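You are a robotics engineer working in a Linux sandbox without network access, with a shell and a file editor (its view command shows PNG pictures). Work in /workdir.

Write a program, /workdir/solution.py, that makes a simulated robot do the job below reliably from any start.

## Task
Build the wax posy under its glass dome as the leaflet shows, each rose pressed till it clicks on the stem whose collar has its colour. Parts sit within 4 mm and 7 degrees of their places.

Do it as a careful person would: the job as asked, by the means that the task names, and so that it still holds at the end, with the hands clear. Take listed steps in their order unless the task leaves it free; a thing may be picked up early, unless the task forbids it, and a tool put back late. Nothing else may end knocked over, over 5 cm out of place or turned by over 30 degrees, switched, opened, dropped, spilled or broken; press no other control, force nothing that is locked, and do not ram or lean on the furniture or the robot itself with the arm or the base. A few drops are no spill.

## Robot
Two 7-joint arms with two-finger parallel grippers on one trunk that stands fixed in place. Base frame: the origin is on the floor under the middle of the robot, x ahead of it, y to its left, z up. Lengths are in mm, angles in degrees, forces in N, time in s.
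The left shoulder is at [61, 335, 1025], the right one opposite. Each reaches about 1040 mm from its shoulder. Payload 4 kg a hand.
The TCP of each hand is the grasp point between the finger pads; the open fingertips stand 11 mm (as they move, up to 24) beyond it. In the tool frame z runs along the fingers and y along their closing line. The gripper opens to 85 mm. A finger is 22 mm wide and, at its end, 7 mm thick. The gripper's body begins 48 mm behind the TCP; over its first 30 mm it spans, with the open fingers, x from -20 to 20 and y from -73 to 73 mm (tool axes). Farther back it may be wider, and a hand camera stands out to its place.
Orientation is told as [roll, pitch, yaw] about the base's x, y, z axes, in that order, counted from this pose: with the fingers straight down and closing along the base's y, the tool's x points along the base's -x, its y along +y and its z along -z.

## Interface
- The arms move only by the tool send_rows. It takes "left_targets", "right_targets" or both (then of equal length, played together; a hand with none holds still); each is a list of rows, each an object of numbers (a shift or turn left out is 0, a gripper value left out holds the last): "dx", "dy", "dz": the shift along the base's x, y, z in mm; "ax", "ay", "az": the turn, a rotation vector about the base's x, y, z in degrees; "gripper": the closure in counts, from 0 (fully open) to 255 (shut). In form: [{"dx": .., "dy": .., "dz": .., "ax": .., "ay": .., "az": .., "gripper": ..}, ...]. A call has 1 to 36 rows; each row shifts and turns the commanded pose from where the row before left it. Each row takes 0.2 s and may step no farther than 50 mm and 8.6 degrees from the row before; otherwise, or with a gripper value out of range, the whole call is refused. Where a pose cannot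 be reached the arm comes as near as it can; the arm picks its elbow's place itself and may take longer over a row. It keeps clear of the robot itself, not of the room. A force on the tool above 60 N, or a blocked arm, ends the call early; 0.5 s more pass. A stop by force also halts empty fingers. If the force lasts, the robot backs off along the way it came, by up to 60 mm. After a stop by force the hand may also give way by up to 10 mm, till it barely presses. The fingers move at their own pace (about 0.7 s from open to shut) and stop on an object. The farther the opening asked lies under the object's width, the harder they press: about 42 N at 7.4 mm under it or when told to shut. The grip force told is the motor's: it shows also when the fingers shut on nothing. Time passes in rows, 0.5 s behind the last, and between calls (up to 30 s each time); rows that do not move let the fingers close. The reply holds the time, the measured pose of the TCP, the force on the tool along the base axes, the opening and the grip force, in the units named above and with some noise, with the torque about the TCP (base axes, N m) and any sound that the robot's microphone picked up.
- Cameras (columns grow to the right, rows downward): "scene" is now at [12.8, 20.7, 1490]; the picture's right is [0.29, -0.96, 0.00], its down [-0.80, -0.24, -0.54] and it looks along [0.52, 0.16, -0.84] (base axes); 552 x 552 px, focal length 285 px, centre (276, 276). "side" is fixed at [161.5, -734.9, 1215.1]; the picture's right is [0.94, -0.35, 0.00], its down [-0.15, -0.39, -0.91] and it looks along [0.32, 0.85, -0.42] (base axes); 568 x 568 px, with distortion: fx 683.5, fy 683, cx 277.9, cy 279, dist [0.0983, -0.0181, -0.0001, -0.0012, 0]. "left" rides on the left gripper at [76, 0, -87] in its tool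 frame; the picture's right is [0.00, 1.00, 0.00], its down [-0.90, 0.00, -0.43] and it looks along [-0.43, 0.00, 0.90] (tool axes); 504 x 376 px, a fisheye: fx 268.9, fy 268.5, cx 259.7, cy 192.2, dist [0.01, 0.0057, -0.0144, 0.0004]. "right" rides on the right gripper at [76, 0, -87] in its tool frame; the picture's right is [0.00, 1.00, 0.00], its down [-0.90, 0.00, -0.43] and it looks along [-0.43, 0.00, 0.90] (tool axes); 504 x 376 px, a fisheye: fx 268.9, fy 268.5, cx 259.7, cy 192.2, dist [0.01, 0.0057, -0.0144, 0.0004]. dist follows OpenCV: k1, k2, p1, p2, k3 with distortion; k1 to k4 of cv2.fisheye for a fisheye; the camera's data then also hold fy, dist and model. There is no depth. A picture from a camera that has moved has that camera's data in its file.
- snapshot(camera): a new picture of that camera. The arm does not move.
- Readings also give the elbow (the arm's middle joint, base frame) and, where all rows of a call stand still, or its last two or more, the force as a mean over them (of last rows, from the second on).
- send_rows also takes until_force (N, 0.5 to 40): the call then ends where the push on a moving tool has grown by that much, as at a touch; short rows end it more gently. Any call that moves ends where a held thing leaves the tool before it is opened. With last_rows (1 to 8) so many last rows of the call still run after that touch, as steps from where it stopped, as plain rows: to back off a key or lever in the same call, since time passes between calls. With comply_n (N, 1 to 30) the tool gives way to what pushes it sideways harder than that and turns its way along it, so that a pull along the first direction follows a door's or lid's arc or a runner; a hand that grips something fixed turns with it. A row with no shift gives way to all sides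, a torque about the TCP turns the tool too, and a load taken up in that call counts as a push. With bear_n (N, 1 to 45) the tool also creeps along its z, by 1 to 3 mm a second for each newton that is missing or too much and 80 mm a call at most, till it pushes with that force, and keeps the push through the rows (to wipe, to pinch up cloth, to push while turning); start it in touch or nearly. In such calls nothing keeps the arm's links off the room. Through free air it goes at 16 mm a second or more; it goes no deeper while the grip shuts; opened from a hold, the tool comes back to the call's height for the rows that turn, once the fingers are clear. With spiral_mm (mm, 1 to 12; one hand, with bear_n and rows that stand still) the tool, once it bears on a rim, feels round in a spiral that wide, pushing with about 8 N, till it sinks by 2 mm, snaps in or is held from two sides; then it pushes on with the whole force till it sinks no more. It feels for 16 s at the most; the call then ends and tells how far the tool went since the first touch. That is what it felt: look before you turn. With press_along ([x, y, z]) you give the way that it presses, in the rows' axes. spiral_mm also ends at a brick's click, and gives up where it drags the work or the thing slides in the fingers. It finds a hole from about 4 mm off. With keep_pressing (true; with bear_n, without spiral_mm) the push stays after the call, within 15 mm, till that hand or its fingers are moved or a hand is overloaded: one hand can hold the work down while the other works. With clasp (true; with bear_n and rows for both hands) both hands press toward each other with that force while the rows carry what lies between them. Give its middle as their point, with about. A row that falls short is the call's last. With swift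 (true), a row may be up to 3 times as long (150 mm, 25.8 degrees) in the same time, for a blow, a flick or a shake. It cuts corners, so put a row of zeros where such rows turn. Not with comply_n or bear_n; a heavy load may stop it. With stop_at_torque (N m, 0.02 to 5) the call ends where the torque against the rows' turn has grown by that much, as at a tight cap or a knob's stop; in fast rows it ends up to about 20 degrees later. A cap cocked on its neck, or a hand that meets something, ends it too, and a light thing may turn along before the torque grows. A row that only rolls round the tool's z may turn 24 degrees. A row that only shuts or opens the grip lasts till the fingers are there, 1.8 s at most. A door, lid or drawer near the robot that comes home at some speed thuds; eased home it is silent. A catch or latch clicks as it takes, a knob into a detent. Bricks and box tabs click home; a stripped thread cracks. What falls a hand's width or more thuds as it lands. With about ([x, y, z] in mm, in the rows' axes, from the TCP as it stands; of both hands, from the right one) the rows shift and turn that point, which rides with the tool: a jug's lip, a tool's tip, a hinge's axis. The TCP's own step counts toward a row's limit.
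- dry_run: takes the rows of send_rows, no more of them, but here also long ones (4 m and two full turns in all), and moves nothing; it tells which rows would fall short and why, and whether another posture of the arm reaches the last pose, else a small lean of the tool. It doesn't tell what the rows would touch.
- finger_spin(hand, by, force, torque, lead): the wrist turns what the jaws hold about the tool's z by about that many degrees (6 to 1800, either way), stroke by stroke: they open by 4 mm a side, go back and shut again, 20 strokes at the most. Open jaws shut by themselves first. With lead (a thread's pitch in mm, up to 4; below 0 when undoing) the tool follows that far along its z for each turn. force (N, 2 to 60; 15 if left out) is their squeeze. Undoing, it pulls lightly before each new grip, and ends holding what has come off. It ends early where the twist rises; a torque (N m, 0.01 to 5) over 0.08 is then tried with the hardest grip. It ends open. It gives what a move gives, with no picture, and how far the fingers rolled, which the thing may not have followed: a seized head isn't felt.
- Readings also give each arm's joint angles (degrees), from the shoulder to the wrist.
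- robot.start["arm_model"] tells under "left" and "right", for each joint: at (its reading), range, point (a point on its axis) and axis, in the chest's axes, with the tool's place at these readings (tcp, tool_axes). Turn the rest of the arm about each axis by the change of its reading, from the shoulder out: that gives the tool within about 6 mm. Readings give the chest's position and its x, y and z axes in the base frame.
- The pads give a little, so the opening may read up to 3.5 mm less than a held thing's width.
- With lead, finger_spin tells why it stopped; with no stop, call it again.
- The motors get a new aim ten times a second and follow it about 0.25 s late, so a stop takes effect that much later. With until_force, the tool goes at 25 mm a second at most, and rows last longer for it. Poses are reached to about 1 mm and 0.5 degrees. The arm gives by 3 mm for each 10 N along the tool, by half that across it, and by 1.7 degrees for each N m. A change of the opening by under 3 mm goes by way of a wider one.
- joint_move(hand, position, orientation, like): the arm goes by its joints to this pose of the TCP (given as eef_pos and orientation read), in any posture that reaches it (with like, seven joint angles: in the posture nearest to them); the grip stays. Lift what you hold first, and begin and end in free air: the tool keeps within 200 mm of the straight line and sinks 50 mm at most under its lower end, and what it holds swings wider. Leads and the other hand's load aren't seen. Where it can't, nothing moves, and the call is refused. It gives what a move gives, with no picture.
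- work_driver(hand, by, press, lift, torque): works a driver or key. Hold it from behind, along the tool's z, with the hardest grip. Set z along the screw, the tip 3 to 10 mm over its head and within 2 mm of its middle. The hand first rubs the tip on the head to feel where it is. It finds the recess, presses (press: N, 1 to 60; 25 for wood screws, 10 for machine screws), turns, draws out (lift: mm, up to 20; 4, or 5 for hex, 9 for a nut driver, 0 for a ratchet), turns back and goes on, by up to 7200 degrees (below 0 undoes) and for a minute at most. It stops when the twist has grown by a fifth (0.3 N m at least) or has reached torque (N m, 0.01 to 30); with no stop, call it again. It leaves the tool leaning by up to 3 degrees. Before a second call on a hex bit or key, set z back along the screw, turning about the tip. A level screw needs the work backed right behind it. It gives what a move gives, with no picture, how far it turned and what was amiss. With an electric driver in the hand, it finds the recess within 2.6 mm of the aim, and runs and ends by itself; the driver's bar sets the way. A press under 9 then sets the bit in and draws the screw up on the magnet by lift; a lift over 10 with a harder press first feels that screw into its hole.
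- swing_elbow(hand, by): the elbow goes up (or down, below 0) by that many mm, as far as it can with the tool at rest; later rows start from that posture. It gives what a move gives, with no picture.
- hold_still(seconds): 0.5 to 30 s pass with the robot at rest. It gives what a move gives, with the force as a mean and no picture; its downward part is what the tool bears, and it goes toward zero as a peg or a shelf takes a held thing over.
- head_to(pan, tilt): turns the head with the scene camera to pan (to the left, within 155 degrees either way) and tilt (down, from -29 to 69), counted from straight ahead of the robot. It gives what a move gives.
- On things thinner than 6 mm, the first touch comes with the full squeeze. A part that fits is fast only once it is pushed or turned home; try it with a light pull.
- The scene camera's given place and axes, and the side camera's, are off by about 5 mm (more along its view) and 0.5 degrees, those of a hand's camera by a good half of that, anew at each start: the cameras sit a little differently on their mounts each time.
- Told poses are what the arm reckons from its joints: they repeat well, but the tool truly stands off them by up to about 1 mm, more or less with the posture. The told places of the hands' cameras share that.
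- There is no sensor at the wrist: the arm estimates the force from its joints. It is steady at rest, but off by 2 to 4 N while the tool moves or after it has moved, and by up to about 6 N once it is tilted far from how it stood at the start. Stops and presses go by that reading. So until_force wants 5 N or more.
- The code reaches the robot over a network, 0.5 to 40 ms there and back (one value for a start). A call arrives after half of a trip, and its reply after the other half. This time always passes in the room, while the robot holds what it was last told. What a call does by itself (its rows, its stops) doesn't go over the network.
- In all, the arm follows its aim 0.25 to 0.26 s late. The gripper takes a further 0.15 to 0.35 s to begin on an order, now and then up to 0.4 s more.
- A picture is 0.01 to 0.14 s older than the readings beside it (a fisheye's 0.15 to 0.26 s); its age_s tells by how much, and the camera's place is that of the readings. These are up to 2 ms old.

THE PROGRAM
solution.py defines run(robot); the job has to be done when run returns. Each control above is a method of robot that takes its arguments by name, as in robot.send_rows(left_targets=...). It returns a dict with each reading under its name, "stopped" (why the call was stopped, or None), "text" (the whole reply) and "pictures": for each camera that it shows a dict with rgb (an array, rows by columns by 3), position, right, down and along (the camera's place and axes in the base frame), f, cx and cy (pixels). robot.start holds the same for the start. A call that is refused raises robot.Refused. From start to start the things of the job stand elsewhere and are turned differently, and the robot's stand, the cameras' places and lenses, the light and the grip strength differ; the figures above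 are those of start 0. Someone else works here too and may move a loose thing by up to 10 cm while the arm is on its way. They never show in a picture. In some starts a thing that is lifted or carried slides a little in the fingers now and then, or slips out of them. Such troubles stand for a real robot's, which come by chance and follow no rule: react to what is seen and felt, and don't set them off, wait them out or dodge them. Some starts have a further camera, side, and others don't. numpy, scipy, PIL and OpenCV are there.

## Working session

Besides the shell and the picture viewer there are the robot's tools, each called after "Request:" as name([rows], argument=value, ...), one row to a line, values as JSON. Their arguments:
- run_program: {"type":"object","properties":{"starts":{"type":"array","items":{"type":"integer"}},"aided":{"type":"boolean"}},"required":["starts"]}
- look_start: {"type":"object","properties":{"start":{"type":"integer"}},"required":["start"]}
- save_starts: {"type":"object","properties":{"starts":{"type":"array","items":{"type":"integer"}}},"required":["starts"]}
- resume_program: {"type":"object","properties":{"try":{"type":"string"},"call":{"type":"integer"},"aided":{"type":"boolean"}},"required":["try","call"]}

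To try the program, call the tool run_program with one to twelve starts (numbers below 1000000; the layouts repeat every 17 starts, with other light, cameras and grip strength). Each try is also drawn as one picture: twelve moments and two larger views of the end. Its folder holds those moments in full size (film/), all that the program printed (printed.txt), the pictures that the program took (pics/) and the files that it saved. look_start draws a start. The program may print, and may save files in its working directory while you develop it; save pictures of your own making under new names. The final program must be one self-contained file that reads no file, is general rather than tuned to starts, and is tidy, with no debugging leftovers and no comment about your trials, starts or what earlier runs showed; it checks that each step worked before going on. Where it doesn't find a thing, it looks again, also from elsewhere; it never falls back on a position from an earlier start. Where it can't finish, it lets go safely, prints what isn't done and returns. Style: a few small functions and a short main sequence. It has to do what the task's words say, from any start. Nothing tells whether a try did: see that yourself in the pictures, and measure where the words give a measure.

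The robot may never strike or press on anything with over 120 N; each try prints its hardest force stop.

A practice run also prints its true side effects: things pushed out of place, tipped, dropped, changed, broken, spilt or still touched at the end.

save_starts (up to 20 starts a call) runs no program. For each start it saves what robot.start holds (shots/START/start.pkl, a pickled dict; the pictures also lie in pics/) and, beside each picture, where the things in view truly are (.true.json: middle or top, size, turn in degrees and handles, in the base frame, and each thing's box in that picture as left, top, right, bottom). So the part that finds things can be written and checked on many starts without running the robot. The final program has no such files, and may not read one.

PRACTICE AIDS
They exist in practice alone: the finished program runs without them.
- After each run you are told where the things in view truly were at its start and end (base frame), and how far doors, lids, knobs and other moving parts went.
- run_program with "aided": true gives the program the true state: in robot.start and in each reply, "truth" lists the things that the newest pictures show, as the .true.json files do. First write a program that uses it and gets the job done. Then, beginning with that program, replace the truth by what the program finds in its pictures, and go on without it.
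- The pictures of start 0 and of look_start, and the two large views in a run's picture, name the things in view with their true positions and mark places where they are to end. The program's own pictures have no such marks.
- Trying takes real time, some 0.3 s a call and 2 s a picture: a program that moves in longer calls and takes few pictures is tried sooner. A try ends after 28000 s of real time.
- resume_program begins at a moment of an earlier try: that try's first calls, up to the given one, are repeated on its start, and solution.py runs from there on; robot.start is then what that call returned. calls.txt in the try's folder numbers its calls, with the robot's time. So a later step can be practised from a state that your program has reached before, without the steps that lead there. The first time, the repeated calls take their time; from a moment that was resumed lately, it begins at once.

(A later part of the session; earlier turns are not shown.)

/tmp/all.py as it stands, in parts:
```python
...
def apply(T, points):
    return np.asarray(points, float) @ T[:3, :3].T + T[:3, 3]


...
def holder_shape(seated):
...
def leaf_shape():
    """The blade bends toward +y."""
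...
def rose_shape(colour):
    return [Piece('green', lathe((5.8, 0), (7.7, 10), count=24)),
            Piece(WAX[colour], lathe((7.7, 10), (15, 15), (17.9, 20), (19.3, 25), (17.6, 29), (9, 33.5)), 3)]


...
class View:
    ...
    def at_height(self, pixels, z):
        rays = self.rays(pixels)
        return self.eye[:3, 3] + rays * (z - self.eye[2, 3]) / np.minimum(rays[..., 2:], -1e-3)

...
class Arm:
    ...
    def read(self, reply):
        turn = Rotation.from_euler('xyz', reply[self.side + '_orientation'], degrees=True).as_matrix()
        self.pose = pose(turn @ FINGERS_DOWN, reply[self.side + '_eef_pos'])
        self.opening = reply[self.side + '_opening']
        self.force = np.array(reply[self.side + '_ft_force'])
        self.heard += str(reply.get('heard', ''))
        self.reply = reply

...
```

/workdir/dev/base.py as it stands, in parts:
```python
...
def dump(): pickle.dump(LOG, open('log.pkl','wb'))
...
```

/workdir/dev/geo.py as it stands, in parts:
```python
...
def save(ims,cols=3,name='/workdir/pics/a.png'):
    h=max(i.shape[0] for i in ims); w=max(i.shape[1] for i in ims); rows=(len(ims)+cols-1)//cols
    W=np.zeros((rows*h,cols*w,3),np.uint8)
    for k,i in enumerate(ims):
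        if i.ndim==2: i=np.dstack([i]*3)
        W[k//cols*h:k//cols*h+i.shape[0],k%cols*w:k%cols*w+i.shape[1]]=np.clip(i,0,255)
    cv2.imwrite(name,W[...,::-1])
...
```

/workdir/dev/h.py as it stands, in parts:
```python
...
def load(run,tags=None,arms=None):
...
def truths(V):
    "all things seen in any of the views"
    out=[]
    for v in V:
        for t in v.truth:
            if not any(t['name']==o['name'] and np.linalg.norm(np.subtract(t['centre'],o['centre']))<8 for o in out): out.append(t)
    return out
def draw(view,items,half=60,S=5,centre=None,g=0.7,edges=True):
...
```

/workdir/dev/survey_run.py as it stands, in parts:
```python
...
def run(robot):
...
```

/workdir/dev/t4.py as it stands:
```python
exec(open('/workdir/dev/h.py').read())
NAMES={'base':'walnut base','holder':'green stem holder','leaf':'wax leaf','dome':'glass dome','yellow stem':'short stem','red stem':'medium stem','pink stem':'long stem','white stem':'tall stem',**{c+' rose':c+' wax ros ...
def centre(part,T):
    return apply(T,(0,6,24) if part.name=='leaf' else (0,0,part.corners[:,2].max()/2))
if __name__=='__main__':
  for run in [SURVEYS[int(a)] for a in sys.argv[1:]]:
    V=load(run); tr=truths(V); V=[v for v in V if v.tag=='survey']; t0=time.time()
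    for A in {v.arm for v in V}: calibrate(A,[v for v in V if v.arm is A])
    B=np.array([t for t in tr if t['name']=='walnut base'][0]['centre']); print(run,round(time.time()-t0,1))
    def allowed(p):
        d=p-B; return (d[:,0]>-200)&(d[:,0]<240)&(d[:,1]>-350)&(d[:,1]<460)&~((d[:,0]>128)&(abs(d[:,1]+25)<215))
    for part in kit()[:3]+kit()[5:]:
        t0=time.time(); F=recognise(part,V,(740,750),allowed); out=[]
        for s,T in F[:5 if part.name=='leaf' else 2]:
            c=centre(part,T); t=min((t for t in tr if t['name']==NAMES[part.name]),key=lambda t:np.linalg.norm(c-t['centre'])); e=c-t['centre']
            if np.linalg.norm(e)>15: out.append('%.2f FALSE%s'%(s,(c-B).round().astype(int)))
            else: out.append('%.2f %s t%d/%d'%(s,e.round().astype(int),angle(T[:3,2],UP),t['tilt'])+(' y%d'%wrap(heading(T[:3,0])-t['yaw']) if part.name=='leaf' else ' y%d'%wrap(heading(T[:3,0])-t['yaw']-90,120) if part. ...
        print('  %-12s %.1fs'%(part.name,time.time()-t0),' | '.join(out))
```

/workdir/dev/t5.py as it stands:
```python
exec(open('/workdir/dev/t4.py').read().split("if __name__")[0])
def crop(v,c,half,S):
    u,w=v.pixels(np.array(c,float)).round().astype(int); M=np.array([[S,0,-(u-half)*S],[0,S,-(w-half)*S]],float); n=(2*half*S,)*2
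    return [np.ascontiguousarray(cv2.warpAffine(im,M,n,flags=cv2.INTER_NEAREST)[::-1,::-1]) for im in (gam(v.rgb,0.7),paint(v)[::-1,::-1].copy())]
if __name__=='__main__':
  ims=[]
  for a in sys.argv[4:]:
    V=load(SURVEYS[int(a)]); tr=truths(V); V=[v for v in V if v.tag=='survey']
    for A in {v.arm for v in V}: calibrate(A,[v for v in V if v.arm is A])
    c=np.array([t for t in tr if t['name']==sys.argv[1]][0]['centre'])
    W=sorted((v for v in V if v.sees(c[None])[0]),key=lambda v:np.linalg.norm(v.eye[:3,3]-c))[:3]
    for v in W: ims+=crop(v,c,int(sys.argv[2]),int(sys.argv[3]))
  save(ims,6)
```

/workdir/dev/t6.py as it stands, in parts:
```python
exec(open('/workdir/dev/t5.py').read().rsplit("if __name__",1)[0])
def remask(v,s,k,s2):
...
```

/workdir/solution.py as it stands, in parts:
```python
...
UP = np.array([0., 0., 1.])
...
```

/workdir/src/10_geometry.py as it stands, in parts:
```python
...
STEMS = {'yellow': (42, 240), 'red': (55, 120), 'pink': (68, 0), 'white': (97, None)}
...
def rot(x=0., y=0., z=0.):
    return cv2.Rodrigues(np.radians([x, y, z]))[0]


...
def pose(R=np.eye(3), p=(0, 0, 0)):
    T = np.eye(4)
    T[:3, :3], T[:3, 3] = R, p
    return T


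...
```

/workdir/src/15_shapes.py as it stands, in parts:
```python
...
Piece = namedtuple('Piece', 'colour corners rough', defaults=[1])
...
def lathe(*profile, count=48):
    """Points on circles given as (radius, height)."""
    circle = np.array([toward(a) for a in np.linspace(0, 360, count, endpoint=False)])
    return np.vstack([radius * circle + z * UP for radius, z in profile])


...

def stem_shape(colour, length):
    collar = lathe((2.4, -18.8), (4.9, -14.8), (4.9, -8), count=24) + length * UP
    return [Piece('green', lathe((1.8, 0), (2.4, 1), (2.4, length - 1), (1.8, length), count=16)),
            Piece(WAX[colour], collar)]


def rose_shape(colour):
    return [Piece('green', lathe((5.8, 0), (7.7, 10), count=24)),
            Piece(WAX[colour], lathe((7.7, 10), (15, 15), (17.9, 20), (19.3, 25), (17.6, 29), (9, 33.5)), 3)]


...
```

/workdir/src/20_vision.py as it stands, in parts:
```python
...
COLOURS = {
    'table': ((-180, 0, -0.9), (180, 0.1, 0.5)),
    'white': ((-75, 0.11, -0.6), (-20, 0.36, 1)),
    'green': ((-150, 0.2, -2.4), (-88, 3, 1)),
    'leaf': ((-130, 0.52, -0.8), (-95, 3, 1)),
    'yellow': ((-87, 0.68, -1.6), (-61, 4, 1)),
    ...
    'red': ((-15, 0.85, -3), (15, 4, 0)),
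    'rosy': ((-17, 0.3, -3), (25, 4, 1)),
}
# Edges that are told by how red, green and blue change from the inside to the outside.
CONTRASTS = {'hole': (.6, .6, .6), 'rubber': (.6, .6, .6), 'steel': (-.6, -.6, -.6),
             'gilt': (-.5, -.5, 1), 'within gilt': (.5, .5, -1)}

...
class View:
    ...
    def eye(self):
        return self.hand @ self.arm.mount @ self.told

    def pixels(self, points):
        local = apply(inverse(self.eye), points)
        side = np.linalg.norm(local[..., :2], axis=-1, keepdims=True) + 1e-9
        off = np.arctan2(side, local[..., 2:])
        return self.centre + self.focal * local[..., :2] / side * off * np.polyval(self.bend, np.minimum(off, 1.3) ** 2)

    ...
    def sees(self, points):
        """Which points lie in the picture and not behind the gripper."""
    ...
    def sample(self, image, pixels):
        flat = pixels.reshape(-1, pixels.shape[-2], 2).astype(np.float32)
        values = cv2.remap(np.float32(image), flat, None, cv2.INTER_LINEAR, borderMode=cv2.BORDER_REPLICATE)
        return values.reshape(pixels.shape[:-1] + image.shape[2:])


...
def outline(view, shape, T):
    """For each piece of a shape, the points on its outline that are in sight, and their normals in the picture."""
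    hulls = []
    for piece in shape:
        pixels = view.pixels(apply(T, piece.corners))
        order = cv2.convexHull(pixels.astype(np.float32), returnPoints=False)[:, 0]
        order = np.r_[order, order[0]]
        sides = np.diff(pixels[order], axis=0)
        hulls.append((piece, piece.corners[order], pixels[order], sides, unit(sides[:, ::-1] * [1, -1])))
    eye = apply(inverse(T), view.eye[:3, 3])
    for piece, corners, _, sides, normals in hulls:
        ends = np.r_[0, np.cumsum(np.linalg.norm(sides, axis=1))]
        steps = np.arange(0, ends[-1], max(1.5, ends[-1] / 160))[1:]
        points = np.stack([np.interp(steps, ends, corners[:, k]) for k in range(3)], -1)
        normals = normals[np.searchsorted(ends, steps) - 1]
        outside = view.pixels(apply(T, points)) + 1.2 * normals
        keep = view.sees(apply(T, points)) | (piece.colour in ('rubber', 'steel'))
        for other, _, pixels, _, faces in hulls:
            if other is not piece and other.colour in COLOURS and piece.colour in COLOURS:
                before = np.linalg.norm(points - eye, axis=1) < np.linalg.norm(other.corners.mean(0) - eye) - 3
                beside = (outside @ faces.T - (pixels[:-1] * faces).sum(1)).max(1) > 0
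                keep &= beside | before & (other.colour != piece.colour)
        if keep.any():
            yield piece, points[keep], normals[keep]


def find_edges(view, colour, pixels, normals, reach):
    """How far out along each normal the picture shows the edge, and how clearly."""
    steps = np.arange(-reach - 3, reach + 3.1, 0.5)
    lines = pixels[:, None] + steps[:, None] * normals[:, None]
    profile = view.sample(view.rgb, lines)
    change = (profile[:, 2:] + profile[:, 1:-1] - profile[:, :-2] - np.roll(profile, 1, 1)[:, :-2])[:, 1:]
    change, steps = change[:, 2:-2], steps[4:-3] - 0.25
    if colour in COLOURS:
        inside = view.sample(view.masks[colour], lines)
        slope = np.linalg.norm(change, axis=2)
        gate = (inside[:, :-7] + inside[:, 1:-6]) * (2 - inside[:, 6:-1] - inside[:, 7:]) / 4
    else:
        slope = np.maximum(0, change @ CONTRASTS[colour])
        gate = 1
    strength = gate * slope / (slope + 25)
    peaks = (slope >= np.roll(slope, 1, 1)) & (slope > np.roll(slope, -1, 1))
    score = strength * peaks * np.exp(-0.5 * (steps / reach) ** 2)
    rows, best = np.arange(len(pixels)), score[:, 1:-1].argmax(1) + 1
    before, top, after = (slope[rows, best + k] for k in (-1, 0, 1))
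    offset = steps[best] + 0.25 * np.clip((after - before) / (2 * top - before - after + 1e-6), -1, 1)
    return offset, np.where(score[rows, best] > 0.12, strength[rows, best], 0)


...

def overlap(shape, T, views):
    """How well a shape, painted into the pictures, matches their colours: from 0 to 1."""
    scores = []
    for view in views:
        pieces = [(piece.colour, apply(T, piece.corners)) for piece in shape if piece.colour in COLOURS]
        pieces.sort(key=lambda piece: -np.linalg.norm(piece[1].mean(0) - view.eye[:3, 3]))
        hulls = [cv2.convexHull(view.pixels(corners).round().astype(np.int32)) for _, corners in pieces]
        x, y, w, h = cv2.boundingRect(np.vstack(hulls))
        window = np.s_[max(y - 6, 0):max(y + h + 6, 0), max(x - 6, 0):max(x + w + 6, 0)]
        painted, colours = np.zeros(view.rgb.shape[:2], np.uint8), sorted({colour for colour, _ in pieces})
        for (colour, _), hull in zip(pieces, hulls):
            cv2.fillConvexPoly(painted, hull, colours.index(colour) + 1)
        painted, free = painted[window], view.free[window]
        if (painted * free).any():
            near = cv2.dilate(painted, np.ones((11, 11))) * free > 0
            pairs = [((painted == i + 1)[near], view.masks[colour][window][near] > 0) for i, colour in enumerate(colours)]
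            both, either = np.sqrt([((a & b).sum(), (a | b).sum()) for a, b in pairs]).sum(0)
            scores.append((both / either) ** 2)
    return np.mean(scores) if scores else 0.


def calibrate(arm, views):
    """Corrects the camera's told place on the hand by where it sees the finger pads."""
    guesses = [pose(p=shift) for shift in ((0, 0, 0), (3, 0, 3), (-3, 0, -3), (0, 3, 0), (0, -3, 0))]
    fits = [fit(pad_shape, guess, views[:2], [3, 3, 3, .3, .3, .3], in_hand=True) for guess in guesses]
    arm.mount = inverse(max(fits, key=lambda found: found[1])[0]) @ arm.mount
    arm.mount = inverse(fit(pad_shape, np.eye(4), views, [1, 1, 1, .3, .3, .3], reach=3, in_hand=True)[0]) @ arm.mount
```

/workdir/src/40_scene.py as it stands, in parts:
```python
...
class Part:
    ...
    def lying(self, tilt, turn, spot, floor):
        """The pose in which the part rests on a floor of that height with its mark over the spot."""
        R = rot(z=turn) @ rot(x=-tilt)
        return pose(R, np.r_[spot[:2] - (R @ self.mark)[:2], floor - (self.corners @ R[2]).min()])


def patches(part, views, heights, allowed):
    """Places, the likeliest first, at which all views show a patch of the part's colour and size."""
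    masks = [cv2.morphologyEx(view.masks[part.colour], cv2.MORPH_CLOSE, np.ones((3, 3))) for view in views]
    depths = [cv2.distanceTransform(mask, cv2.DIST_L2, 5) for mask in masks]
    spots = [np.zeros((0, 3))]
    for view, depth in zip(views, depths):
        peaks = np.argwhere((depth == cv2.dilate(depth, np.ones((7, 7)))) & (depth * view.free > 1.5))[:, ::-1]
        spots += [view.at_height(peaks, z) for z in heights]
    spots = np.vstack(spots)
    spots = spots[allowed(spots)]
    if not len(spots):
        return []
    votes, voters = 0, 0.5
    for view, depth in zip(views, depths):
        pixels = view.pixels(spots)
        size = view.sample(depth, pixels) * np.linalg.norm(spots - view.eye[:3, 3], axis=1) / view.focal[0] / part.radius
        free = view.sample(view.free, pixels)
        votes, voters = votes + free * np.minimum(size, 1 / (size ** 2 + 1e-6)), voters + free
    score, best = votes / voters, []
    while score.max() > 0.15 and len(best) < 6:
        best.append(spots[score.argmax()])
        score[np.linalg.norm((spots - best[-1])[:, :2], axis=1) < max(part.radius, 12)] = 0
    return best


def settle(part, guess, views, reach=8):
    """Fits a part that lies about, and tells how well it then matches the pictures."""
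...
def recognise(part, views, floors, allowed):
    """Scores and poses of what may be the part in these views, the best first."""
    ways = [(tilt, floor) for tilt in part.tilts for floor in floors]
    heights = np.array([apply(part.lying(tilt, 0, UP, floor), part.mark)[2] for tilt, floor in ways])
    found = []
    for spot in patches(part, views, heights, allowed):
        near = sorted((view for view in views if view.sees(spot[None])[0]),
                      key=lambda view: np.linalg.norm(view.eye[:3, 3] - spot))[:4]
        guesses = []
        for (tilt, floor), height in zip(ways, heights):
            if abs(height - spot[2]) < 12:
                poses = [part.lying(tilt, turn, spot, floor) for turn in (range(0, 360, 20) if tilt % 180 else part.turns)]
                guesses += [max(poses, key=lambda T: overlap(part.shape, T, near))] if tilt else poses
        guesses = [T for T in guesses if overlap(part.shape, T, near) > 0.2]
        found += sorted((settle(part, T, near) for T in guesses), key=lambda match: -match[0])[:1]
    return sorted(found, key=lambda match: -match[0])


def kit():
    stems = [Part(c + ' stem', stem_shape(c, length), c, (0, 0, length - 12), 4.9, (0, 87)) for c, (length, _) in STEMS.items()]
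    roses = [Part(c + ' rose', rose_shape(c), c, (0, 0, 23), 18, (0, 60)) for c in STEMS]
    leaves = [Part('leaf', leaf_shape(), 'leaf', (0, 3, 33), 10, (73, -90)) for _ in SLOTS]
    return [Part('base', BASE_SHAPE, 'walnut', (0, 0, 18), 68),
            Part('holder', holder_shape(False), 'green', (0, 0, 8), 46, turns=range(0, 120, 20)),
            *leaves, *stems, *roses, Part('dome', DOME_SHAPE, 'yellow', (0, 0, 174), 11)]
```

View /workdir/pics/a.png

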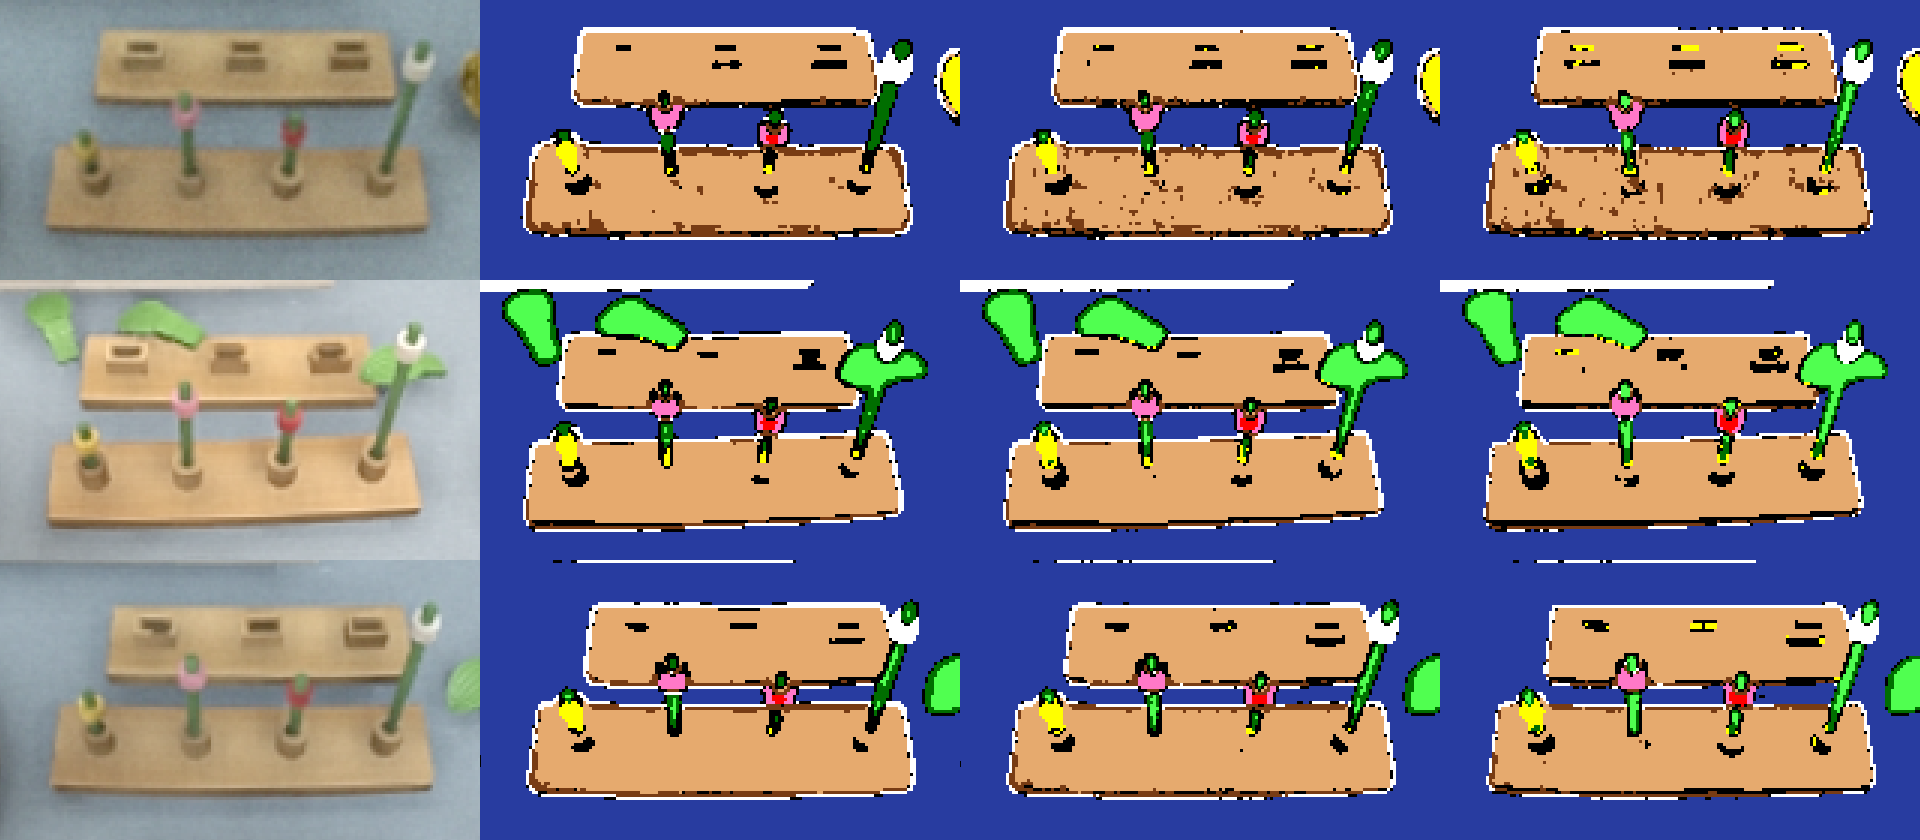

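```bash
cd /workdir && python3 - <<'E'
s=open('src/20_vision.py').read()
s=s.replace("""    'leaf':""","""    'shaft': ((-150, 0.25, -2.4), (-68, 3, 0.1)),
    'leaf':""")
s=s.replace("'steel': (-.6, -.6, -.6),\n","'steel': (-.6, -.6, -.6), 'shaft': (.8, .2, .5),\n")
s=s.replace("""    if colour in COLOURS:
        inside = view.sample(view.masks[colour], lines)
        slope = np.linalg.norm(change, axis=2)
        gate = (inside[:, :-7] + inside[:, 1:-6]) * (2 - inside[:, 6:-1] - inside[:, 7:]) / 4
    else:
        slope = np.maximum(0, change @ CONTRASTS[colour])
        gate = 1
""","""    if colour in CONTRASTS:
        slope, gate = np.maximum(0, change @ CONTRASTS[colour]), 1
    else:
        inside = view.sample(view.masks[colour], lines)
        slope = np.linalg.norm(change, axis=2)
        gate = (inside[:, :-7] + inside[:, 1:-6]) * (2 - inside[:, 6:-1] - inside[:, 7:]) / 4
""")
open('src/20_vision.py','w').write(s)
s=open('src/15_shapes.py').read()
s=s.replace("[Piece('green', lathe((1.8, 0)","[Piece('shaft', lathe((1.8, 0)")
open('src/15_shapes.py','w').write(s)
s=open('src/40_scene.py').read()
s=s.replace("stem_shape(c, length), c, (0, 0, length - 12), 4.9","stem_shape(c, length), WAX[c], (0, 0, length - 12), 4")
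s=s.replace("np.ones((3, 3))) for view","np.ones((3, 3))) for view")
s=s.replace("    return best\n","    return best\n")
s=s.replace("near) > 0.2]","near) > 0.1]")
open('src/40_scene.py','w').write(s)
E
cat > dev/t7.py <<'E'
exec(open('/workdir/dev/t5.py').read().rsplit("if __name__",1)[0])
V=load(SURVEYS[0]); tr=truths(V); V=[v for v in V if v.tag=='survey']
for A in {v.arm for v in V}: calibrate(A,[v for v in V if v.arm is A])
P={p.name:p for p in kit()}; ims=[]
for n in ('yellow rose','red stem','white stem'):
    p=P[n]; c=np.array([t for t in tr if t['name']==NAMES[n]][0]['centre']); T=p.lying(0,0,c,740 if 'rose' in n else 750)
    near=sorted((v for v in V if v.sees(c[None])[0]),key=lambda v:np.linalg.norm(v.eye[:3,3]-c))[:4]
    s,T2=settle(p,T,near); print(n,overlap(p.shape,T,near),s,overlap(p.shape,T2,near),six(T2))
    ims+=[draw(v,[(p.shape,T2)],35,5) for v in near]
    print(np.array(patches(p,V,[apply(T,p.mark)[2]],lambda q:q[:,0]<600)))
save(ims,4)
E
python3 dev/t7.py
```

```text
yellow rose 0.6582625453660227 0.71543296706939 0.640892080615846 [ 501.66 -200.83  739.86    0.06    0.33    0.  ]
[[ 501.73 -200.79  763.  ]]
red stem 0.338377771410576 0.38954195495338206 0.3453695767455071 [ 459.94 -101.93  746.45    0.06    0.27    0.  ]
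[[589.78 -65.88 793.  ]
 [305.98 581.53 793.  ]
 [347.57 575.01 793.  ]
 [460.06 -98.62 793.  ]
 [347.92 562.54 793.  ]
 [350.45 592.36 793.  ]]
white stem 0.4398743189364733 0.5612117397878782 0.4437327677038123 [ 460.29 -141.89  750.69   -0.09   -0.28   -0.  ]
[[ 457.85 -140.94  835.  ]
 [ 265.62  716.79  835.  ]
 [ 495.91  607.6   835.  ]
 [ 344.8   333.87  835.  ]
 [ 301.69 -464.31  835.  ]
 [ 445.48  321.49  835.  ]]
```

View /workdir/pics/a.png

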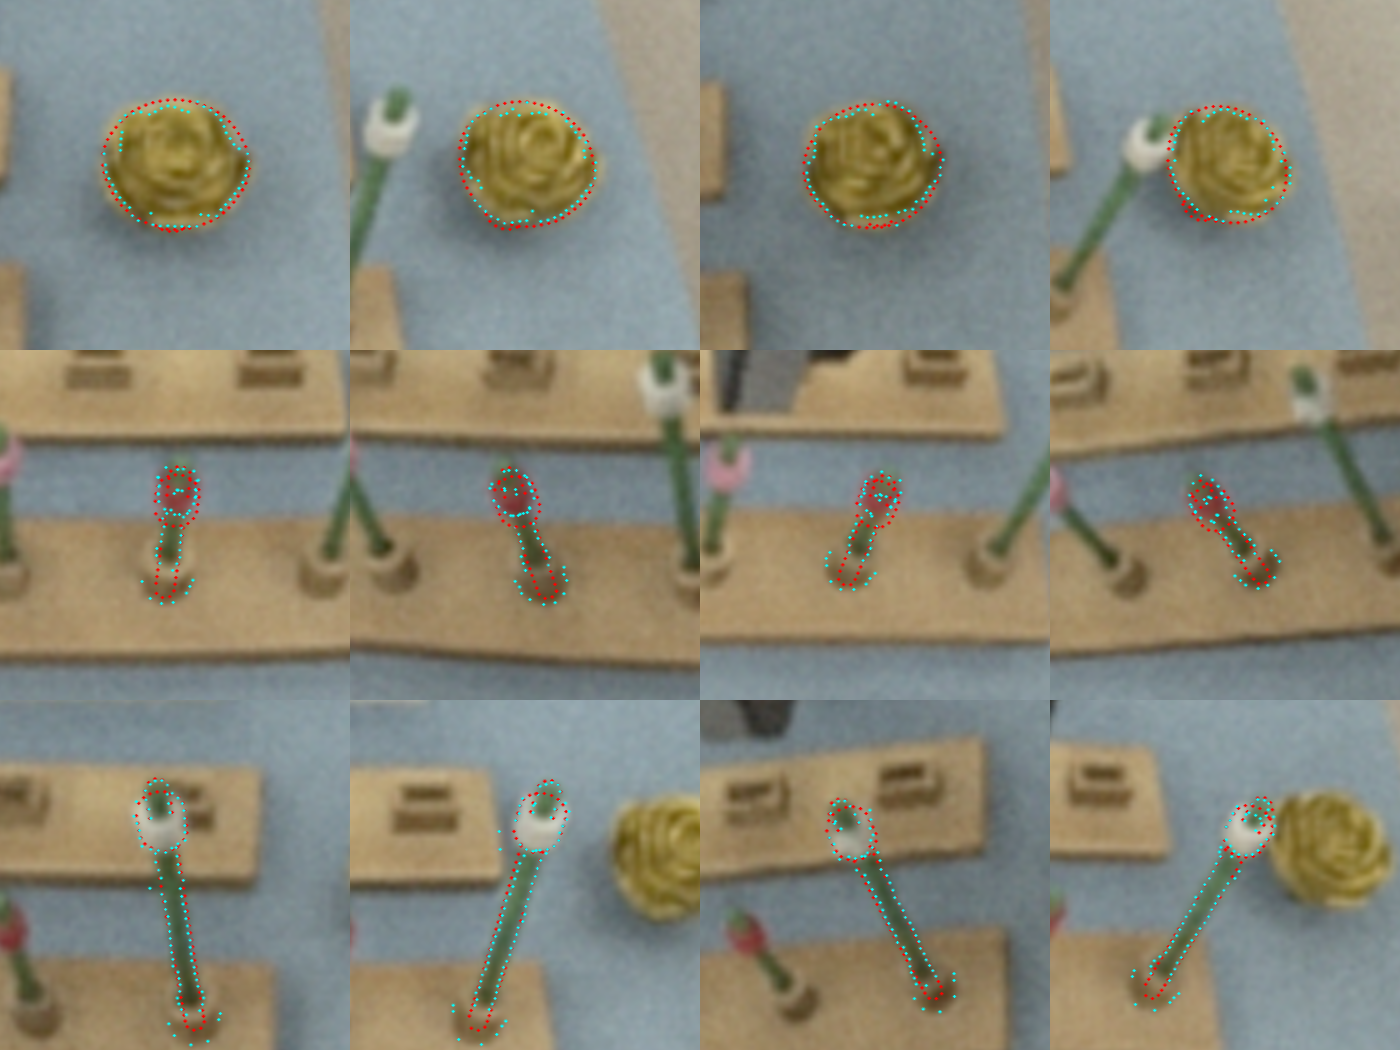

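```bash
cd /workdir && python3 - <<'E'
s=open('src/20_vision.py').read()
a=s.index('def overlap('); b=s.index('def calibrate')
s=s[:a]+'''def overlap(shape, T, views):
    """How well a shape, painted into the pictures, matches their colours: from 0 to 1."""
    pieces = [(piece.colour, apply(T, piece.corners)) for piece in shape if piece.colour in COLOURS]
    colours, scores = sorted({colour for colour, _ in pieces} - {'cover'}) + ['cover'], []
    for view in views:
        pieces.sort(key=lambda piece: -np.linalg.norm(piece[1].mean(0) - view.eye[:3, 3]))
        hulls = [cv2.convexHull(view.pixels(corners).round().astype(np.int32)) for _, corners in pieces]
        painted = np.zeros(view.rgb.shape[:2], np.uint8)
        for (colour, _), hull in zip(pieces, hulls):
            cv2.fillConvexPoly(painted, hull, colours.index(colour) + 1)
        x, y, w, h = cv2.boundingRect(np.vstack(hulls))
        window = np.s_[max(y - 6, 0):max(y + h + 6, 0), max(x - 6, 0):max(x + w + 6, 0)]
        painted, free = painted[window], view.free[window] > 0
        if painted[free].any():
            near = (cv2.dilate(painted, np.ones((11, 11))) > 0) & free & (painted != len(colours))
            wanted = np.array([painted[near] == i for i in range(1, len(colours))])
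            shown = np.array([view.masks[colour][window][near] > 0 for colour in colours[:-1]])
            scores.append((wanted & shown).any(0).sum() / max(1, (wanted | shown).any(0).sum()))
    return np.mean(scores) if scores else 0.


'''+s[b:]
s=s.replace("""    'rosy': ((-17, 0.3, -3), (25, 4, 1)),
""","""    'rosy': ((-17, 0.3, -3), (25, 4, 1)),
    'cover': ((0, 9, 0), (0, 9, 0)),
""")
s=s.replace("        if keep.any():\n","        if keep.any() and piece.colour != 'cover':\n")
open('src/20_vision.py','w').write(s)
s=open('src/15_shapes.py').read()
a=s.index('def stem_shape('); b=s.index('def rose_shape')
s=s[:a]+'''def stem_shape(colour, length, sunk=0):
    shape = [Piece('shaft', lathe((1.8, 0), (2.4, 1), (2.4, length - 17), count=16)),
             Piece(WAX[colour], lathe((2.4, -18.8), (4.9, -14.8), (4.9, -8), count=24) + length * UP),
             Piece('shaft', lathe((2.4, length - 8), (2.4, length - 1), (1.8, length), count=16))]
    return shape + [Piece('cover', lathe((7, 0), (7, sunk), count=16))] * (sunk > 0)


'''+s[b:]
open('src/15_shapes.py','w').write(s)
s=open('src/40_scene.py').read()
s=s.replace("stem_shape(c, length), WAX","stem_shape(c, length, 12), WAX")
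s=s.replace("""    return sorted(found, key=lambda match: -match[0])
""","""    found.sort(key=lambda match: -match[0])
    marks = [apply(T, part.mark) for _, T in found]
    return [match for i, match in enumerate(found) if all(np.linalg.norm(marks[i] - mark) > 16 for mark in marks[:i])]
""")
open('src/40_scene.py','w').write(s)
s=open('dev/t4.py').read()
s=s.replace("print('  %-12s %.1fs'%(part.name,time.time()-t0),' | '.join(out))","R.setdefault(part.name,[]).append('%s:%s'%(run[9:],' | '.join(out)))")
s=s.replace("if __name__=='__main__':\n","if __name__=='__main__':\n  R={}\n").replace("; print(run,round(time.time()-t0,1))","")
s+="  pickle.dump(R,open('/tmp/R%s.pkl'%sys.argv[1],'wb'))\n"
s=s.replace("e.round().astype(int)","'%d,%d,%d'%tuple(e.round())").replace("'%.2f FALSE%s'%(s,(c-B).round().astype(int))","'%.2f X'%s").replace("F[:5 if","F[:4 if")
open('dev/t4.py','w').write(s)
E
export OMP_NUM_THREADS=1; python3 dev/t4.py 0 1 2 3 4 5 6 7 8 & python3 dev/t4.py 9 10 11 12 13 14 15 16 17 18; wait; python3 -c "
import pickle
a,b=[pickle.load(open('/tmp/R%d.pkl'%i,'rb')) for i in (0,9)]
for k in a: print(k, ('\n  ' if k=='leaf' else '  ').join(a[k]+b[k]).replace(' t0/0','').replace('0.','.'))"
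```

```text
base 0:.90 2,-1,2  1:.94 -1,0,1  2:.91 1,0,2  3:.94 1,2,2  4:.92 0,1,2  5:.96 1,0,1  6:.95 -2,0,1  7:.96 0,-1,0  8:.96 0,0,0  9:.97 0,0,-1  10:.85 0,0,0  11:.96 0,0,1  12:.96 0,0,0  13:.97 0,0,1  14:.96 -1,1,0  15:.96 0,1,1  16:.91 0,0,2  20:.95 1,-1,2  27:.96 0,0,0
holder 0:.86 2,0,0 y0 | .21 X  1:.91 0,0,2 y0 | .16 X  2:.92 -2,-1,3 y0 | .19 X  3:.88 1,1,3 y0 | .17 X  4:.93 -2,0,1 y0 | .15 X  5:.95 0,0,0 y0 | .17 X  6:.95 -1,-1,1 y0 | .15 X  7:.94 0,1,-1 y0 | .17 X  8:.95 0,0,-1 y0 | .20 X  9:.94 0,1,0 y0 | .23 X  10:.86 1,0,1 y0 | .24 X  11:.96 0,-1,1 y0 | .16 X  12:.95 0,0,-1 y0 | .28 X  13:.92 1,0,0 y0 | .17 X  14:.93 -1,0,2 y0 | .18 X  15:.93 0,1,1 y0 | .21 X  16:.86 1,3,-2 y0 | .19 X  20:.90 0,-1,1 y0 | .17 X  27:.93 0,0,-1 y0 | .23 X
leaf 0:.82 2,0,1 t71/73 y1 | .80 2,-1,-1 t72/73 y0 | .75 2,0,-1 t71/73 y0 | .59 4,-3,0 t72/73 y-171
  1:.94 -2,0,2 t72/73 y0 | .90 -2,2,1 t71/73 y0 | .84 -3,1,1 t70/73 y5 | .68 -2,-2,-1 t73/73 y179
  2:.89 -2,1,4 t71/73 y0 | .85 0,0,0 t72/73 y1 | .78 -1,0,0 t73/73 y0 | .58 1,-2,1 t72/73 y176
  3:.92 2,0,1 t71/73 y0 | .87 0,1,2 t72/73 y0 | .71 2,2,0 t72/79 y177 | .60 3,-1,1 t72/73 y175
  4:.93 1,0,-1 t72/73 y0 | .91 0,0,-1 t72/73 y0 | .81 1,0,0 t72/73 y0 | .58 5,-2,-1 t73/73 y174
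  5:.93 -1,0,0 t72/73 y0 | .91 1,0,-1 t72/73 y0 | .88 2,0,0 t72/73 y0 | .59 5,-1,0 t72/73 y174
  6:.91 -1,0,0 t72/73 y0 | .86 -3,1,0 t71/73 y0 | .76 -2,0,-1 t79/85 y0 | .65 0,1,-1 t73/73 y-176
  7:.89 0,-1,-2 t72/73 y0 | .88 -1,0,0 t73/73 y0 | .78 -2,-2,5 t91/81 y-174 | .61 2,-1,-2 t72/73 y-175
  8:.93 -1,0,0 t72/73 y0 | .89 0,0,-1 t71/73 y0 | .75 6,-1,-5 t71/88 y170 | .65 -3,1,3 t76/88 y-5
  9:.86 -1,-1,0 t71/73 y0 | .79 0,-3,-4 t73/85 y8 | .68 2,1,-5 t72/60 y-9
  10:.85 0,-2,0 t73/73 y2 | .83 -1,-1,0 t72/73 y-1 | .81 -2,0,1 t71/73 y-1
  11:.90 0,-1,0 t70/73 y0 | .90 0,0,-1 t72/73 y0 | .90 1,-1,-1 t72/73 y0 | .63 3,-2,2 t72/73 y-175
  12:.90 0,0,-2 t72/73 y0 | .89 -1,0,-1 t73/73 y0 | .84 -1,1,-1 t73/73 y0 | .66 -2,-2,0 t72/73 y-178
  13:.93 1,0,1 t71/73 y0 | .91 0,1,-1 t72/73 y0 | .83 -1,1,0 t77/84 y1 | .64 0,-3,-1 t73/73 y176
  14:.92 -2,0,-1 t71/73 y0 | .91 -1,0,-1 t72/73 y1 | .90 -1,0,0 t72/73 y0 | .60 0,3,2 t74/73 y172
  15:.91 0,1,0 t71/73 y0 | .91 2,1,0 t72/73 y0 | .82 0,2,1 t71/73 y0 | .59 -1,-2,0 t72/73 y171
  16:.91 -1,1,0 t72/73 y0 | .90 -1,-1,0 t72/73 y0 | .87 1,1,-5 t72/73 y0 | .64 1,-1,1 t72/73 y178
  20:.91 1,-1,-1 t72/73 y0 | .84 0,-1,-1 t73/73 y1 | .73 1,2,1 t72/79 y-179 | .62 4,-2,1 t73/73 y-171
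  27:.88 1,0,0 t72/73 y2 | .87 0,1,0 t72/73 y0 | .84 1,0,0 t71/73 y0 | .73 0,2,0 t73/73 y-171
yellow stem 0:.55 1,-1,0 | .36 X  1:.54 -2,0,-3 | .38 X  2:.53 1,0,0 | .37 X  3:.55 1,1,-1 | .31 X  4:.56 -1,1,-4 | .30 X  5:.60 0,0,-1 | .37 X  6:.55 -2,1,-2 | .32 X  7:.61 0,-1,-1 | .34 X  8:.59 0,0,0 | .35 X  9:.54 -2,-1,-3 | .35 X  10:.57 0,0,0 | .35 X  11:.63 0,0,-1 | .30 X  12:.54 -1,0,-1 | .32 X  13:.58 0,-1,-3 | .32 X  14:.56 -2,0,-1 | .35 X  15:.60 0,1,0 | .33 X  16:.59 -1,0,-3 | .36 X  20:.58 0,0,0 | .32 X  27:.55 0,1,-1 | .32 X
red stem 0:.65 X | .48 2,-1,2  1:.24 X | .21 X  2:.64 X | .52 1,0,2  3:.53 X | .50 2,0,1  4:.61 X | .46 1,0,1  5:.53 1,0,1 | .17 X  6:.47 -2,0,2 | .26 X  7:.43 0,-1,0 | .19 X  8:.55 0,0,2 | .21 X  9:.61 X | .58 -2,-1,2  10:.60 X | .52 1,0,1  11:.58 X | .49 0,0,1  12:.47 -1,0,2 | .19 X  13:.55 X | .41 0,0,1  14:.22 X | .21 X  15:.64 X | .46 1,1,1  16:.52 -1,0,1 | .25 X  20:.57 1,0,1 | .19 X  27:.59 X | .49 0,0,2
pink stem 0:.62 1,-1,0 | .43 X  1:.50 -1,0,1 | .22 X  2:.60 1,0,1 | .46 X  3:.54 2,1,-1 | .44 X  4:.58 0,1,1 | .21 X  5:.63 1,0,0 | .48 X  6:.56 -1,0,-1 | .26 X  7:.58 0,-1,1 | .20 X  8:.64 1,0,-1 | .48 X  9:.60 -1,-1,1 | .50 X  10:.60 0,0,0 | .47 X  11:.58 0,-1,0 | .43 X  12:.55 -1,-1,1 | .18 X  13:.54 0,0,1 | .24 X  14:.52 -1,0,1 | .17 X  15:.62 0,1,1 | .26 X  16:.64 0,0,0 | .46 X  20:.60 1,0,0 | .50 X  27:.57 1,0,-1 | .44 X
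white stem 0:.62 1,-1,2 | .21 X  1:.25 X | .19 X  2:.18 X | .16 X  3:.23 X | .17 X  4:.28 X | .21 X  5:.22 X | .19 X  6:.17 X | .14 X  7:.19 X | .17 X  8:.15 X | .15 X  9:.18 X | .17 X  10:.17 X | .14 X  11:.15 X | .13 X  12:.21 X | .16 X  13:.68 0,0,0 | .22 X  14:.57 -1,0,1 | .19 X  15:.20 X | .16 X  16:.19 X | .18 X  20:.19 X | .19 X  27:.14 X | .14 X
yellow rose 0:.80 3,-1,-1 | .21 X  1:.63 -4,1,-1 | .43 X  2:.88 1,-1,-1 | .16 X  3:.91 3,0,-3 | .20 X  4:.87 1,1,-1 | .24 X  5:.88 2,-1,0 | .18 X  6:.88 -1,0,0 | .16 X  7:.87 0,-1,0 | .16 X  8:.84 1,-1,-1 | .18 X  9:.86 6,-5,-1 t60/0 | .18 X  10:.85 0,1,0 | .18 X  11:.86 -1,-1,0 | .19 X  12:.77 0,0,-2 t60/62 | .18 X  13:.85 0,-1,-2 | .19 X  14:.82 9,-2,-3 t60/0 | .20 X  15:.86 1,1,1  16:.86 1,0,-1 | .19 X  20:.92 2,-1,-1 | .21 X  27:.85 0,0,0 | .18 X
red rose 0:.92 2,0,1  1:.93 -1,1,1  2:.92 1,0,-3  3:.92 1,0,-1  4:.92 0,1,0  5:.92 2,-1,0  6:.94 -2,0,1  7:.93 0,0,-1  8:.90 1,0,-1  9:.95 -1,0,0  10:.91 0,0,-1  11:.93 0,0,0  12:.89 0,-1,0  13:.91 0,0,-1  14:.92 -1,1,-1  15:.92 1,1,1  16:.87 0,-1,0  20:.91 1,-1,0  27:.90 1,0,-1
pink rose 0:.95 2,-1,1  1:.93 -1,1,-1  2:.96 1,0,-1  3:.93 2,0,-1  4:.92 1,1,0  5:.95 1,0,0  6:.87 -1,1,-1  7:.94 1,-1,0  8:.93 0,0,0  9:.95 -1,0,0  10:.94 0,0,-1  11:.95 1,0,0  12:.96 0,-1,0  13:.94 1,0,-1  14:.91 -1,0,0  15:.94 1,2,-1  16:.81 1,0,-1 t60/59  20:.94 1,-1,0  27:.94 1,0,0
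white rose 0:.90 1,0,0 | .70 X  1:.95 -1,0,1 | .59 X  2:.86 2,0,0 | .63 X  3:.86 11,-1,-1 t60/0 | .64 X  4:.92 1,0,0 | .65 X  5:.93 1,0,-1 | .61 X  6:.95 -1,0,2 | .62 X  7:.91 1,-1,0 | .67 X  8:.92 1,0,-1 | .61 X  9:.89 -1,0,1 t59/57 | .58 X  10:.94 -1,1,1 | .62 X  11:.91 0,0,0 | .70 X  12:.93 1,0,-1 | .60 X  13:.95 1,1,0 | .67 X  14:.91 1,0,1 | .60 X  15:.92 2,0,0 | .67 X  16:.92 1,1,0 | .63 X  20:.88 10,-1,0 t59/0 | .66 X  27:.94 0,1,1 | .60 X
dome 0:.88 0,0,1 | .10 X  1:.86 -1,-1,1  2:.88 -2,-1,1 | .15 X  3:.82 0,2,1 | .15 X  4:.88 -2,0,1 | .27 X  5:.87 0,0,1 | .16 X  6:.87 -1,0,0 | .17 X  7:.86 1,1,0 | .27 X  8:.88 0,0,0 | .17 X  9:.88 0,1,0 | .09 X  10:.77 -2,-2,0 | .16 X  11:.84 0,0,0 | .22 X  12:.85 0,0,0 | .15 X  13:.86 0,0,1 | .24 X  14:.89 -1,0,0 | .10 X  15:.82 0,0,1 | .27 X  16:.81 -1,0,1 | .19 X  20:.82 -1,0,-1 | .15 X  27:.85 0,0,0 | .15 X
```

```bash
cd /workdir && cat > src/40_scene.py <<'E'
# ---------------------------------------------------------------- the parts, and finding them

class Part:
    """A piece of the kit. It is found by the patch of its colour that lies round its mark."""
    rests = [(0, 0)]    # the tilts in which it comes to rest, each with the height of what it rests on
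    turns = [0]         # headings to try while it stands upright
    lean = 0.2          # how far it may lean then

    def __init__(self, name, shape, colour, mark, radius):
        self.name, self.shape = name, shape
        self.colour, self.mark, self.radius = colour, np.array(mark, float), radius
        self.corners = np.vstack([piece.corners for piece in shape])
        self.pose, self.done = None, False

    def resting(self, tilt, turn, spot, floor):
        """The pose in which the part rests on a floor of that height with its mark over the spot."""
        R = rot(z=turn) @ rot(x=-tilt)
        return pose(R, np.r_[spot[:2] - (R @ self.mark)[:2], floor - (self.corners @ R[2]).min()])


class Base(Part):
    def __init__(self):
        super().__init__('base', BASE_SHAPE, 'walnut', (0, 0, 18), 68)


class Holder(Part):
    turns = range(0, 120, 20)

    def __init__(self):
        super().__init__('holder', holder_shape(False), 'green', (0, 0, 8), 46)


class Leaf(Part):
    rests = [(73, 0), (86, 4), (73, 10), (73, 22), (-90, 0), (-90, 10)]

    def __init__(self):
        super().__init__('leaf', leaf_shape(), 'leaf', (0, 3, 33), 10)


class Stem(Part):
    rests = [(0, 10), (87, 0), (87, 10), (87, 22)]
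    lean = 1.5

    def __init__(self, colour):
        self.length = STEMS[colour][0]
        super().__init__(colour + ' stem', stem_shape(colour, self.length, 12), colour, (0, 0, self.length - 12), 4.5)


class Rose(Part):
    rests = [(0, 0), (0, 10), (60, 0), (60, 10), (60, 22)]
    lean = 1

    def __init__(self, colour):
        super().__init__(colour + ' rose', rose_shape(colour), colour, (0, 0, 23), 18)


class Dome(Part):
    def __init__(self):
        super().__init__('dome', DOME_SHAPE, 'yellow', (0, 0, 174), 11)


def patches(part, views, heights, allowed):
    """Places, the likeliest first, at which all views show a patch of the part's colour and size."""
    spots = []
    for view in views:
        mask = cv2.morphologyEx(view.masks[part.colour], cv2.MORPH_CLOSE, np.ones((3, 3)))
        depth = cv2.GaussianBlur(cv2.distanceTransform(mask, cv2.DIST_L2, 5), (0, 0), 1.5)
        peaks = np.argwhere((depth == cv2.dilate(depth, np.ones((7, 7)))) & (depth * view.free > 0.07 * part.radius))
        spots += [view.at_height(peaks[:, ::-1], z) for z in heights]
    spots = np.vstack(spots)
    spots, best = spots[allowed(spots)][:30000], []
    if not len(spots):
        return best
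    votes, voters = 0, 0.5
    for view in views:
        pixels = view.pixels(spots)
        size = part.radius * view.focal[0] / np.linalg.norm(spots - view.eye[:3, 3], axis=1)
        inner, outer = (view.sample(view.masks[part.colour], pixels[:, None] + size[:, None, None] * ring[:, :2]).mean(1)
                        for ring in (lathe((0.3, 0), (0.7, 0), count=8), lathe((1.6, 0), count=16)))
        free = view.sample(view.free, pixels)
        votes, voters = votes + free * (inner - outer), voters + free
    score = votes / voters
    while score.max() > 0.05 and len(best) < 10:
        best.append(spots[score.argmax()])
        score[np.linalg.norm((spots - best[-1])[:, :2], axis=1) < max(part.radius, 12)] = 0
    return best


def settle(part, guess, views, reach=8):
    """Fits a part that lies about, and tells how well it then matches the pictures."""
    upright = guess[2, 2] > 0.99
    tilt = part.lean if upright else 4
    spread = [4, 4, 2, tilt, tilt, 0 if upright and len(part.turns) == 1 else 10]
    T, share = fit(part.shape, guess, views, spread, pose(p=apply(guess, part.mark)), reach)
    return 0.6 * overlap(part.shape, T, views) + 0.4 * share + 0.04 * upright, T


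def recognise(part, views, table, allowed):
    """Scores and poses of what may be the part in these views, the best first."""
    heights = [apply(part.resting(tilt, 0, UP, table + floor), part.mark)[2] for tilt, floor in part.rests]
    found = []
    for spot in patches(part, views, heights, allowed):
        near = sorted((view for view in views if view.sees(spot[None])[0]),
                      key=lambda view: np.linalg.norm(view.eye[:3, 3] - spot))[:4]
        guesses = []
        for (tilt, floor), height in zip(part.rests, heights):
            if abs(height - spot[2]) < 13 and near:
                centre = near[0].at_height(near[0].pixels(spot), height)
                poses = [part.resting(tilt, turn, centre, table + floor) for turn in (range(0, 360, 20) if tilt else part.turns)]
                scores = np.array([overlap(part.shape, T, near) for T in poses])
                peaks = (scores >= np.roll(scores, 1)) & (scores >= np.roll(scores, -1)) | (tilt == 0)
                guesses += [(scores[i], poses[i]) for i in np.flatnonzero(peaks)]
        guesses = best_first(guesses)[:6]
        if guesses and guesses[0][0] > max([0.1] + [0.45 * score for score, _ in found]):
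            found += best_first(settle(part, T, near) for _, T in guesses)[:1]
    found = best_first(found)
    marks = [apply(T, part.mark) for _, T in found]
    return [match for i, match in enumerate(found) if all(np.linalg.norm(marks[i] - mark) > 22 for mark in marks[:i])]


def kit():
    return [Base(), Holder(), Leaf(), Leaf(), Leaf(), *map(Stem, STEMS), *map(Rose, STEMS), Dome()]
E
cat >> src/10_geometry.py <<'E'
def best_first(matches):
    return sorted(matches, key=lambda match: -match[0])


E
sed -i 's/recognise(part,V,(740,750),allowed)/recognise(part,V,740,allowed)/; s/(d\[:,0\]>128)&(abs(d\[:,1\]+25)<215)/(d[:,0]>128)\&(abs(d[:,1]+25)<235)/' dev/t4.py
cat > dev/r4.sh <<'E'
export OMP_NUM_THREADS=1; python3 dev/t4.py 0 1 2 3 4 5 6 7 8 & python3 dev/t4.py 9 10 11 12 13 14 15 16 17 18; wait; python3 -c "
import pickle,re
a,b=[pickle.load(open('/tmp/R%d.pkl'%i,'rb')) for i in (0,9)]
for k in a:
    s=('  ').join(a[k]+b[k]).replace(' t0/0','').replace('0.','.')
    s=re.sub(r' -?[0-3],-?[0-3],-?[0-3]\b','',s); s=re.sub(r' t7[0-5]/73','',s); s=re.sub(r' y-?[0-2]\b','',s); print(k,s.replace(' | ','|'))"
E
time sh dev/r4.sh
```

```text
base 0:.93  1:.97  2:.94  3:.98  4:.95  5:1.01  6:.99  7:1.00  8:1.01  9:.99  10:.86  11:1.01  12:1.01  13:1.01  14:1.00  15:1.01  16:.94  20:.99  27:1.01
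holder 0:.87  1:.95  2:.88  3:.91  4:.96  5:1.00  6:1.00  7:.98  8:.99  9:.99  10:.88  11:1.00  12:.99  13:.96  14:.97  15:.97  16:.88  20:.93  27:.97
leaf 0:.84|.82|.75|.37 X  1:.93|.89|.84  2:.91|.86|.76  3:.92|.86|.78 t73/79 y-6  4:.93|.91|.80  5:.92|.91|.89  6:.91|.85|.79 t81/85  7:.88|.88|.77 2,1,-4 t94/81 y-175  8:.92|.89|.79 t66/88 y167  9:.86|.83 t85/85|.68 2,1,-5 t69/60 y-6  10:.84|.83|.82  11:.91|.90|.89  12:.90|.87|.82  13:.93|.91|.86 t84/84  14:.91|.90|.89  15:.91|.89|.84  16:.91|.89|.86|.45 X  20:.91|.82 t74/79 y-6|.81 0,-2,6 t89/73 y179  27:.87|.85|.71 -11,3,10
yellow stem 0:.62|.41 X  1:.58|.36 X  2:.58  3:.62  4:.63  5:.66|.38 X  6:.60  7:.66  8:.64|.36 X  9:.61|.40 X  10:.63|.36 X  11:.66  12:.58|.31 X  13:.67|.35 X  14:.62|.40 X  15:.65|.33 X  16:.66|.38 X  20:.65  27:.59|.34 X
red stem 0:.56  1:.47  2:.59  3:.57  4:.53  5:.60  6:.55  7:.51  8:.61  9:.65  10:.59  11:.56  12:.54  13:.50  14:.49  15:.52  16:.58|.27 -4,0,-8 t85/0  20:.64  27:.56
pink stem 0:.69  1:.57  2:.67  3:.59  4:.65  5:.70  6:.63  7:.65  8:.69  9:.67  10:.65  11:.66  12:.63  13:.61  14:.59  15:.68  16:.71  20:.68  27:.64
white stem 0:.70  1:.63  2:.68  3:.68  4:.76  5:.73  6:.71  7:.74  8:.74  9:.71  10:.71  11:.70  12:.66  13:.74  14:.66  15:.68  16:.76  20:.74  27:.65
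yellow rose 0:.85  1:.68  2:.93  3:.96  4:.92  5:.93  6:.93  7:.93  8:.90  9:.90  10:.86  11:.91  12:.78 t60/62  13:.90  14:.86  15:.92  16:.91  20:.96  27:.91
red rose 0:.95  1:.97  2:.97 2,-1,-7  3:.95  4:.97  5:.96  6:.99  7:.97  8:.94  9:.99  10:.95  11:.97  12:.92  13:.95  14:.95  15:.95  16:.90  20:.95  27:.94
pink rose 0:.99  1:.97  2:1.00  3:.97  4:.96|.92 X  5:1.00  6:.91  7:.99|.96 X  8:.97  9:.99 X|.99  10:.98  11:.99  12:1.00  13:.98  14:.95  15:.95|.95 X  16:.81 t60/59  20:.98  27:.99
white rose 0:.94|.69 X  1:.99|.66 X  2:.91|.66 X  3:.89|.71 X  4:.96|.64 X  5:.98|.68 X  6:.99|.64 X  7:.96|.65 X  8:.96|.66 X  9:.89 t58/57|.62 X  10:.99|.63 X  11:.96|.72 X  12:.98|.65 X  13:.99|.67 X  14:.96|.63 X  15:.94|.66 X  16:.96|.63 X  20:.92|.66 X  27:.99|.61 X
dome 0:.93  1:.90  2:.86  3:.85  4:.93  5:.92  6:.92  7:.91  8:.93  9:.93  10:.80  11:.90  12:.91  13:.90  14:.94  15:.80  16:.84  20:.76  27:.91
real	1m53.899s
user	3m33.554s
sys	0m0.480s
```

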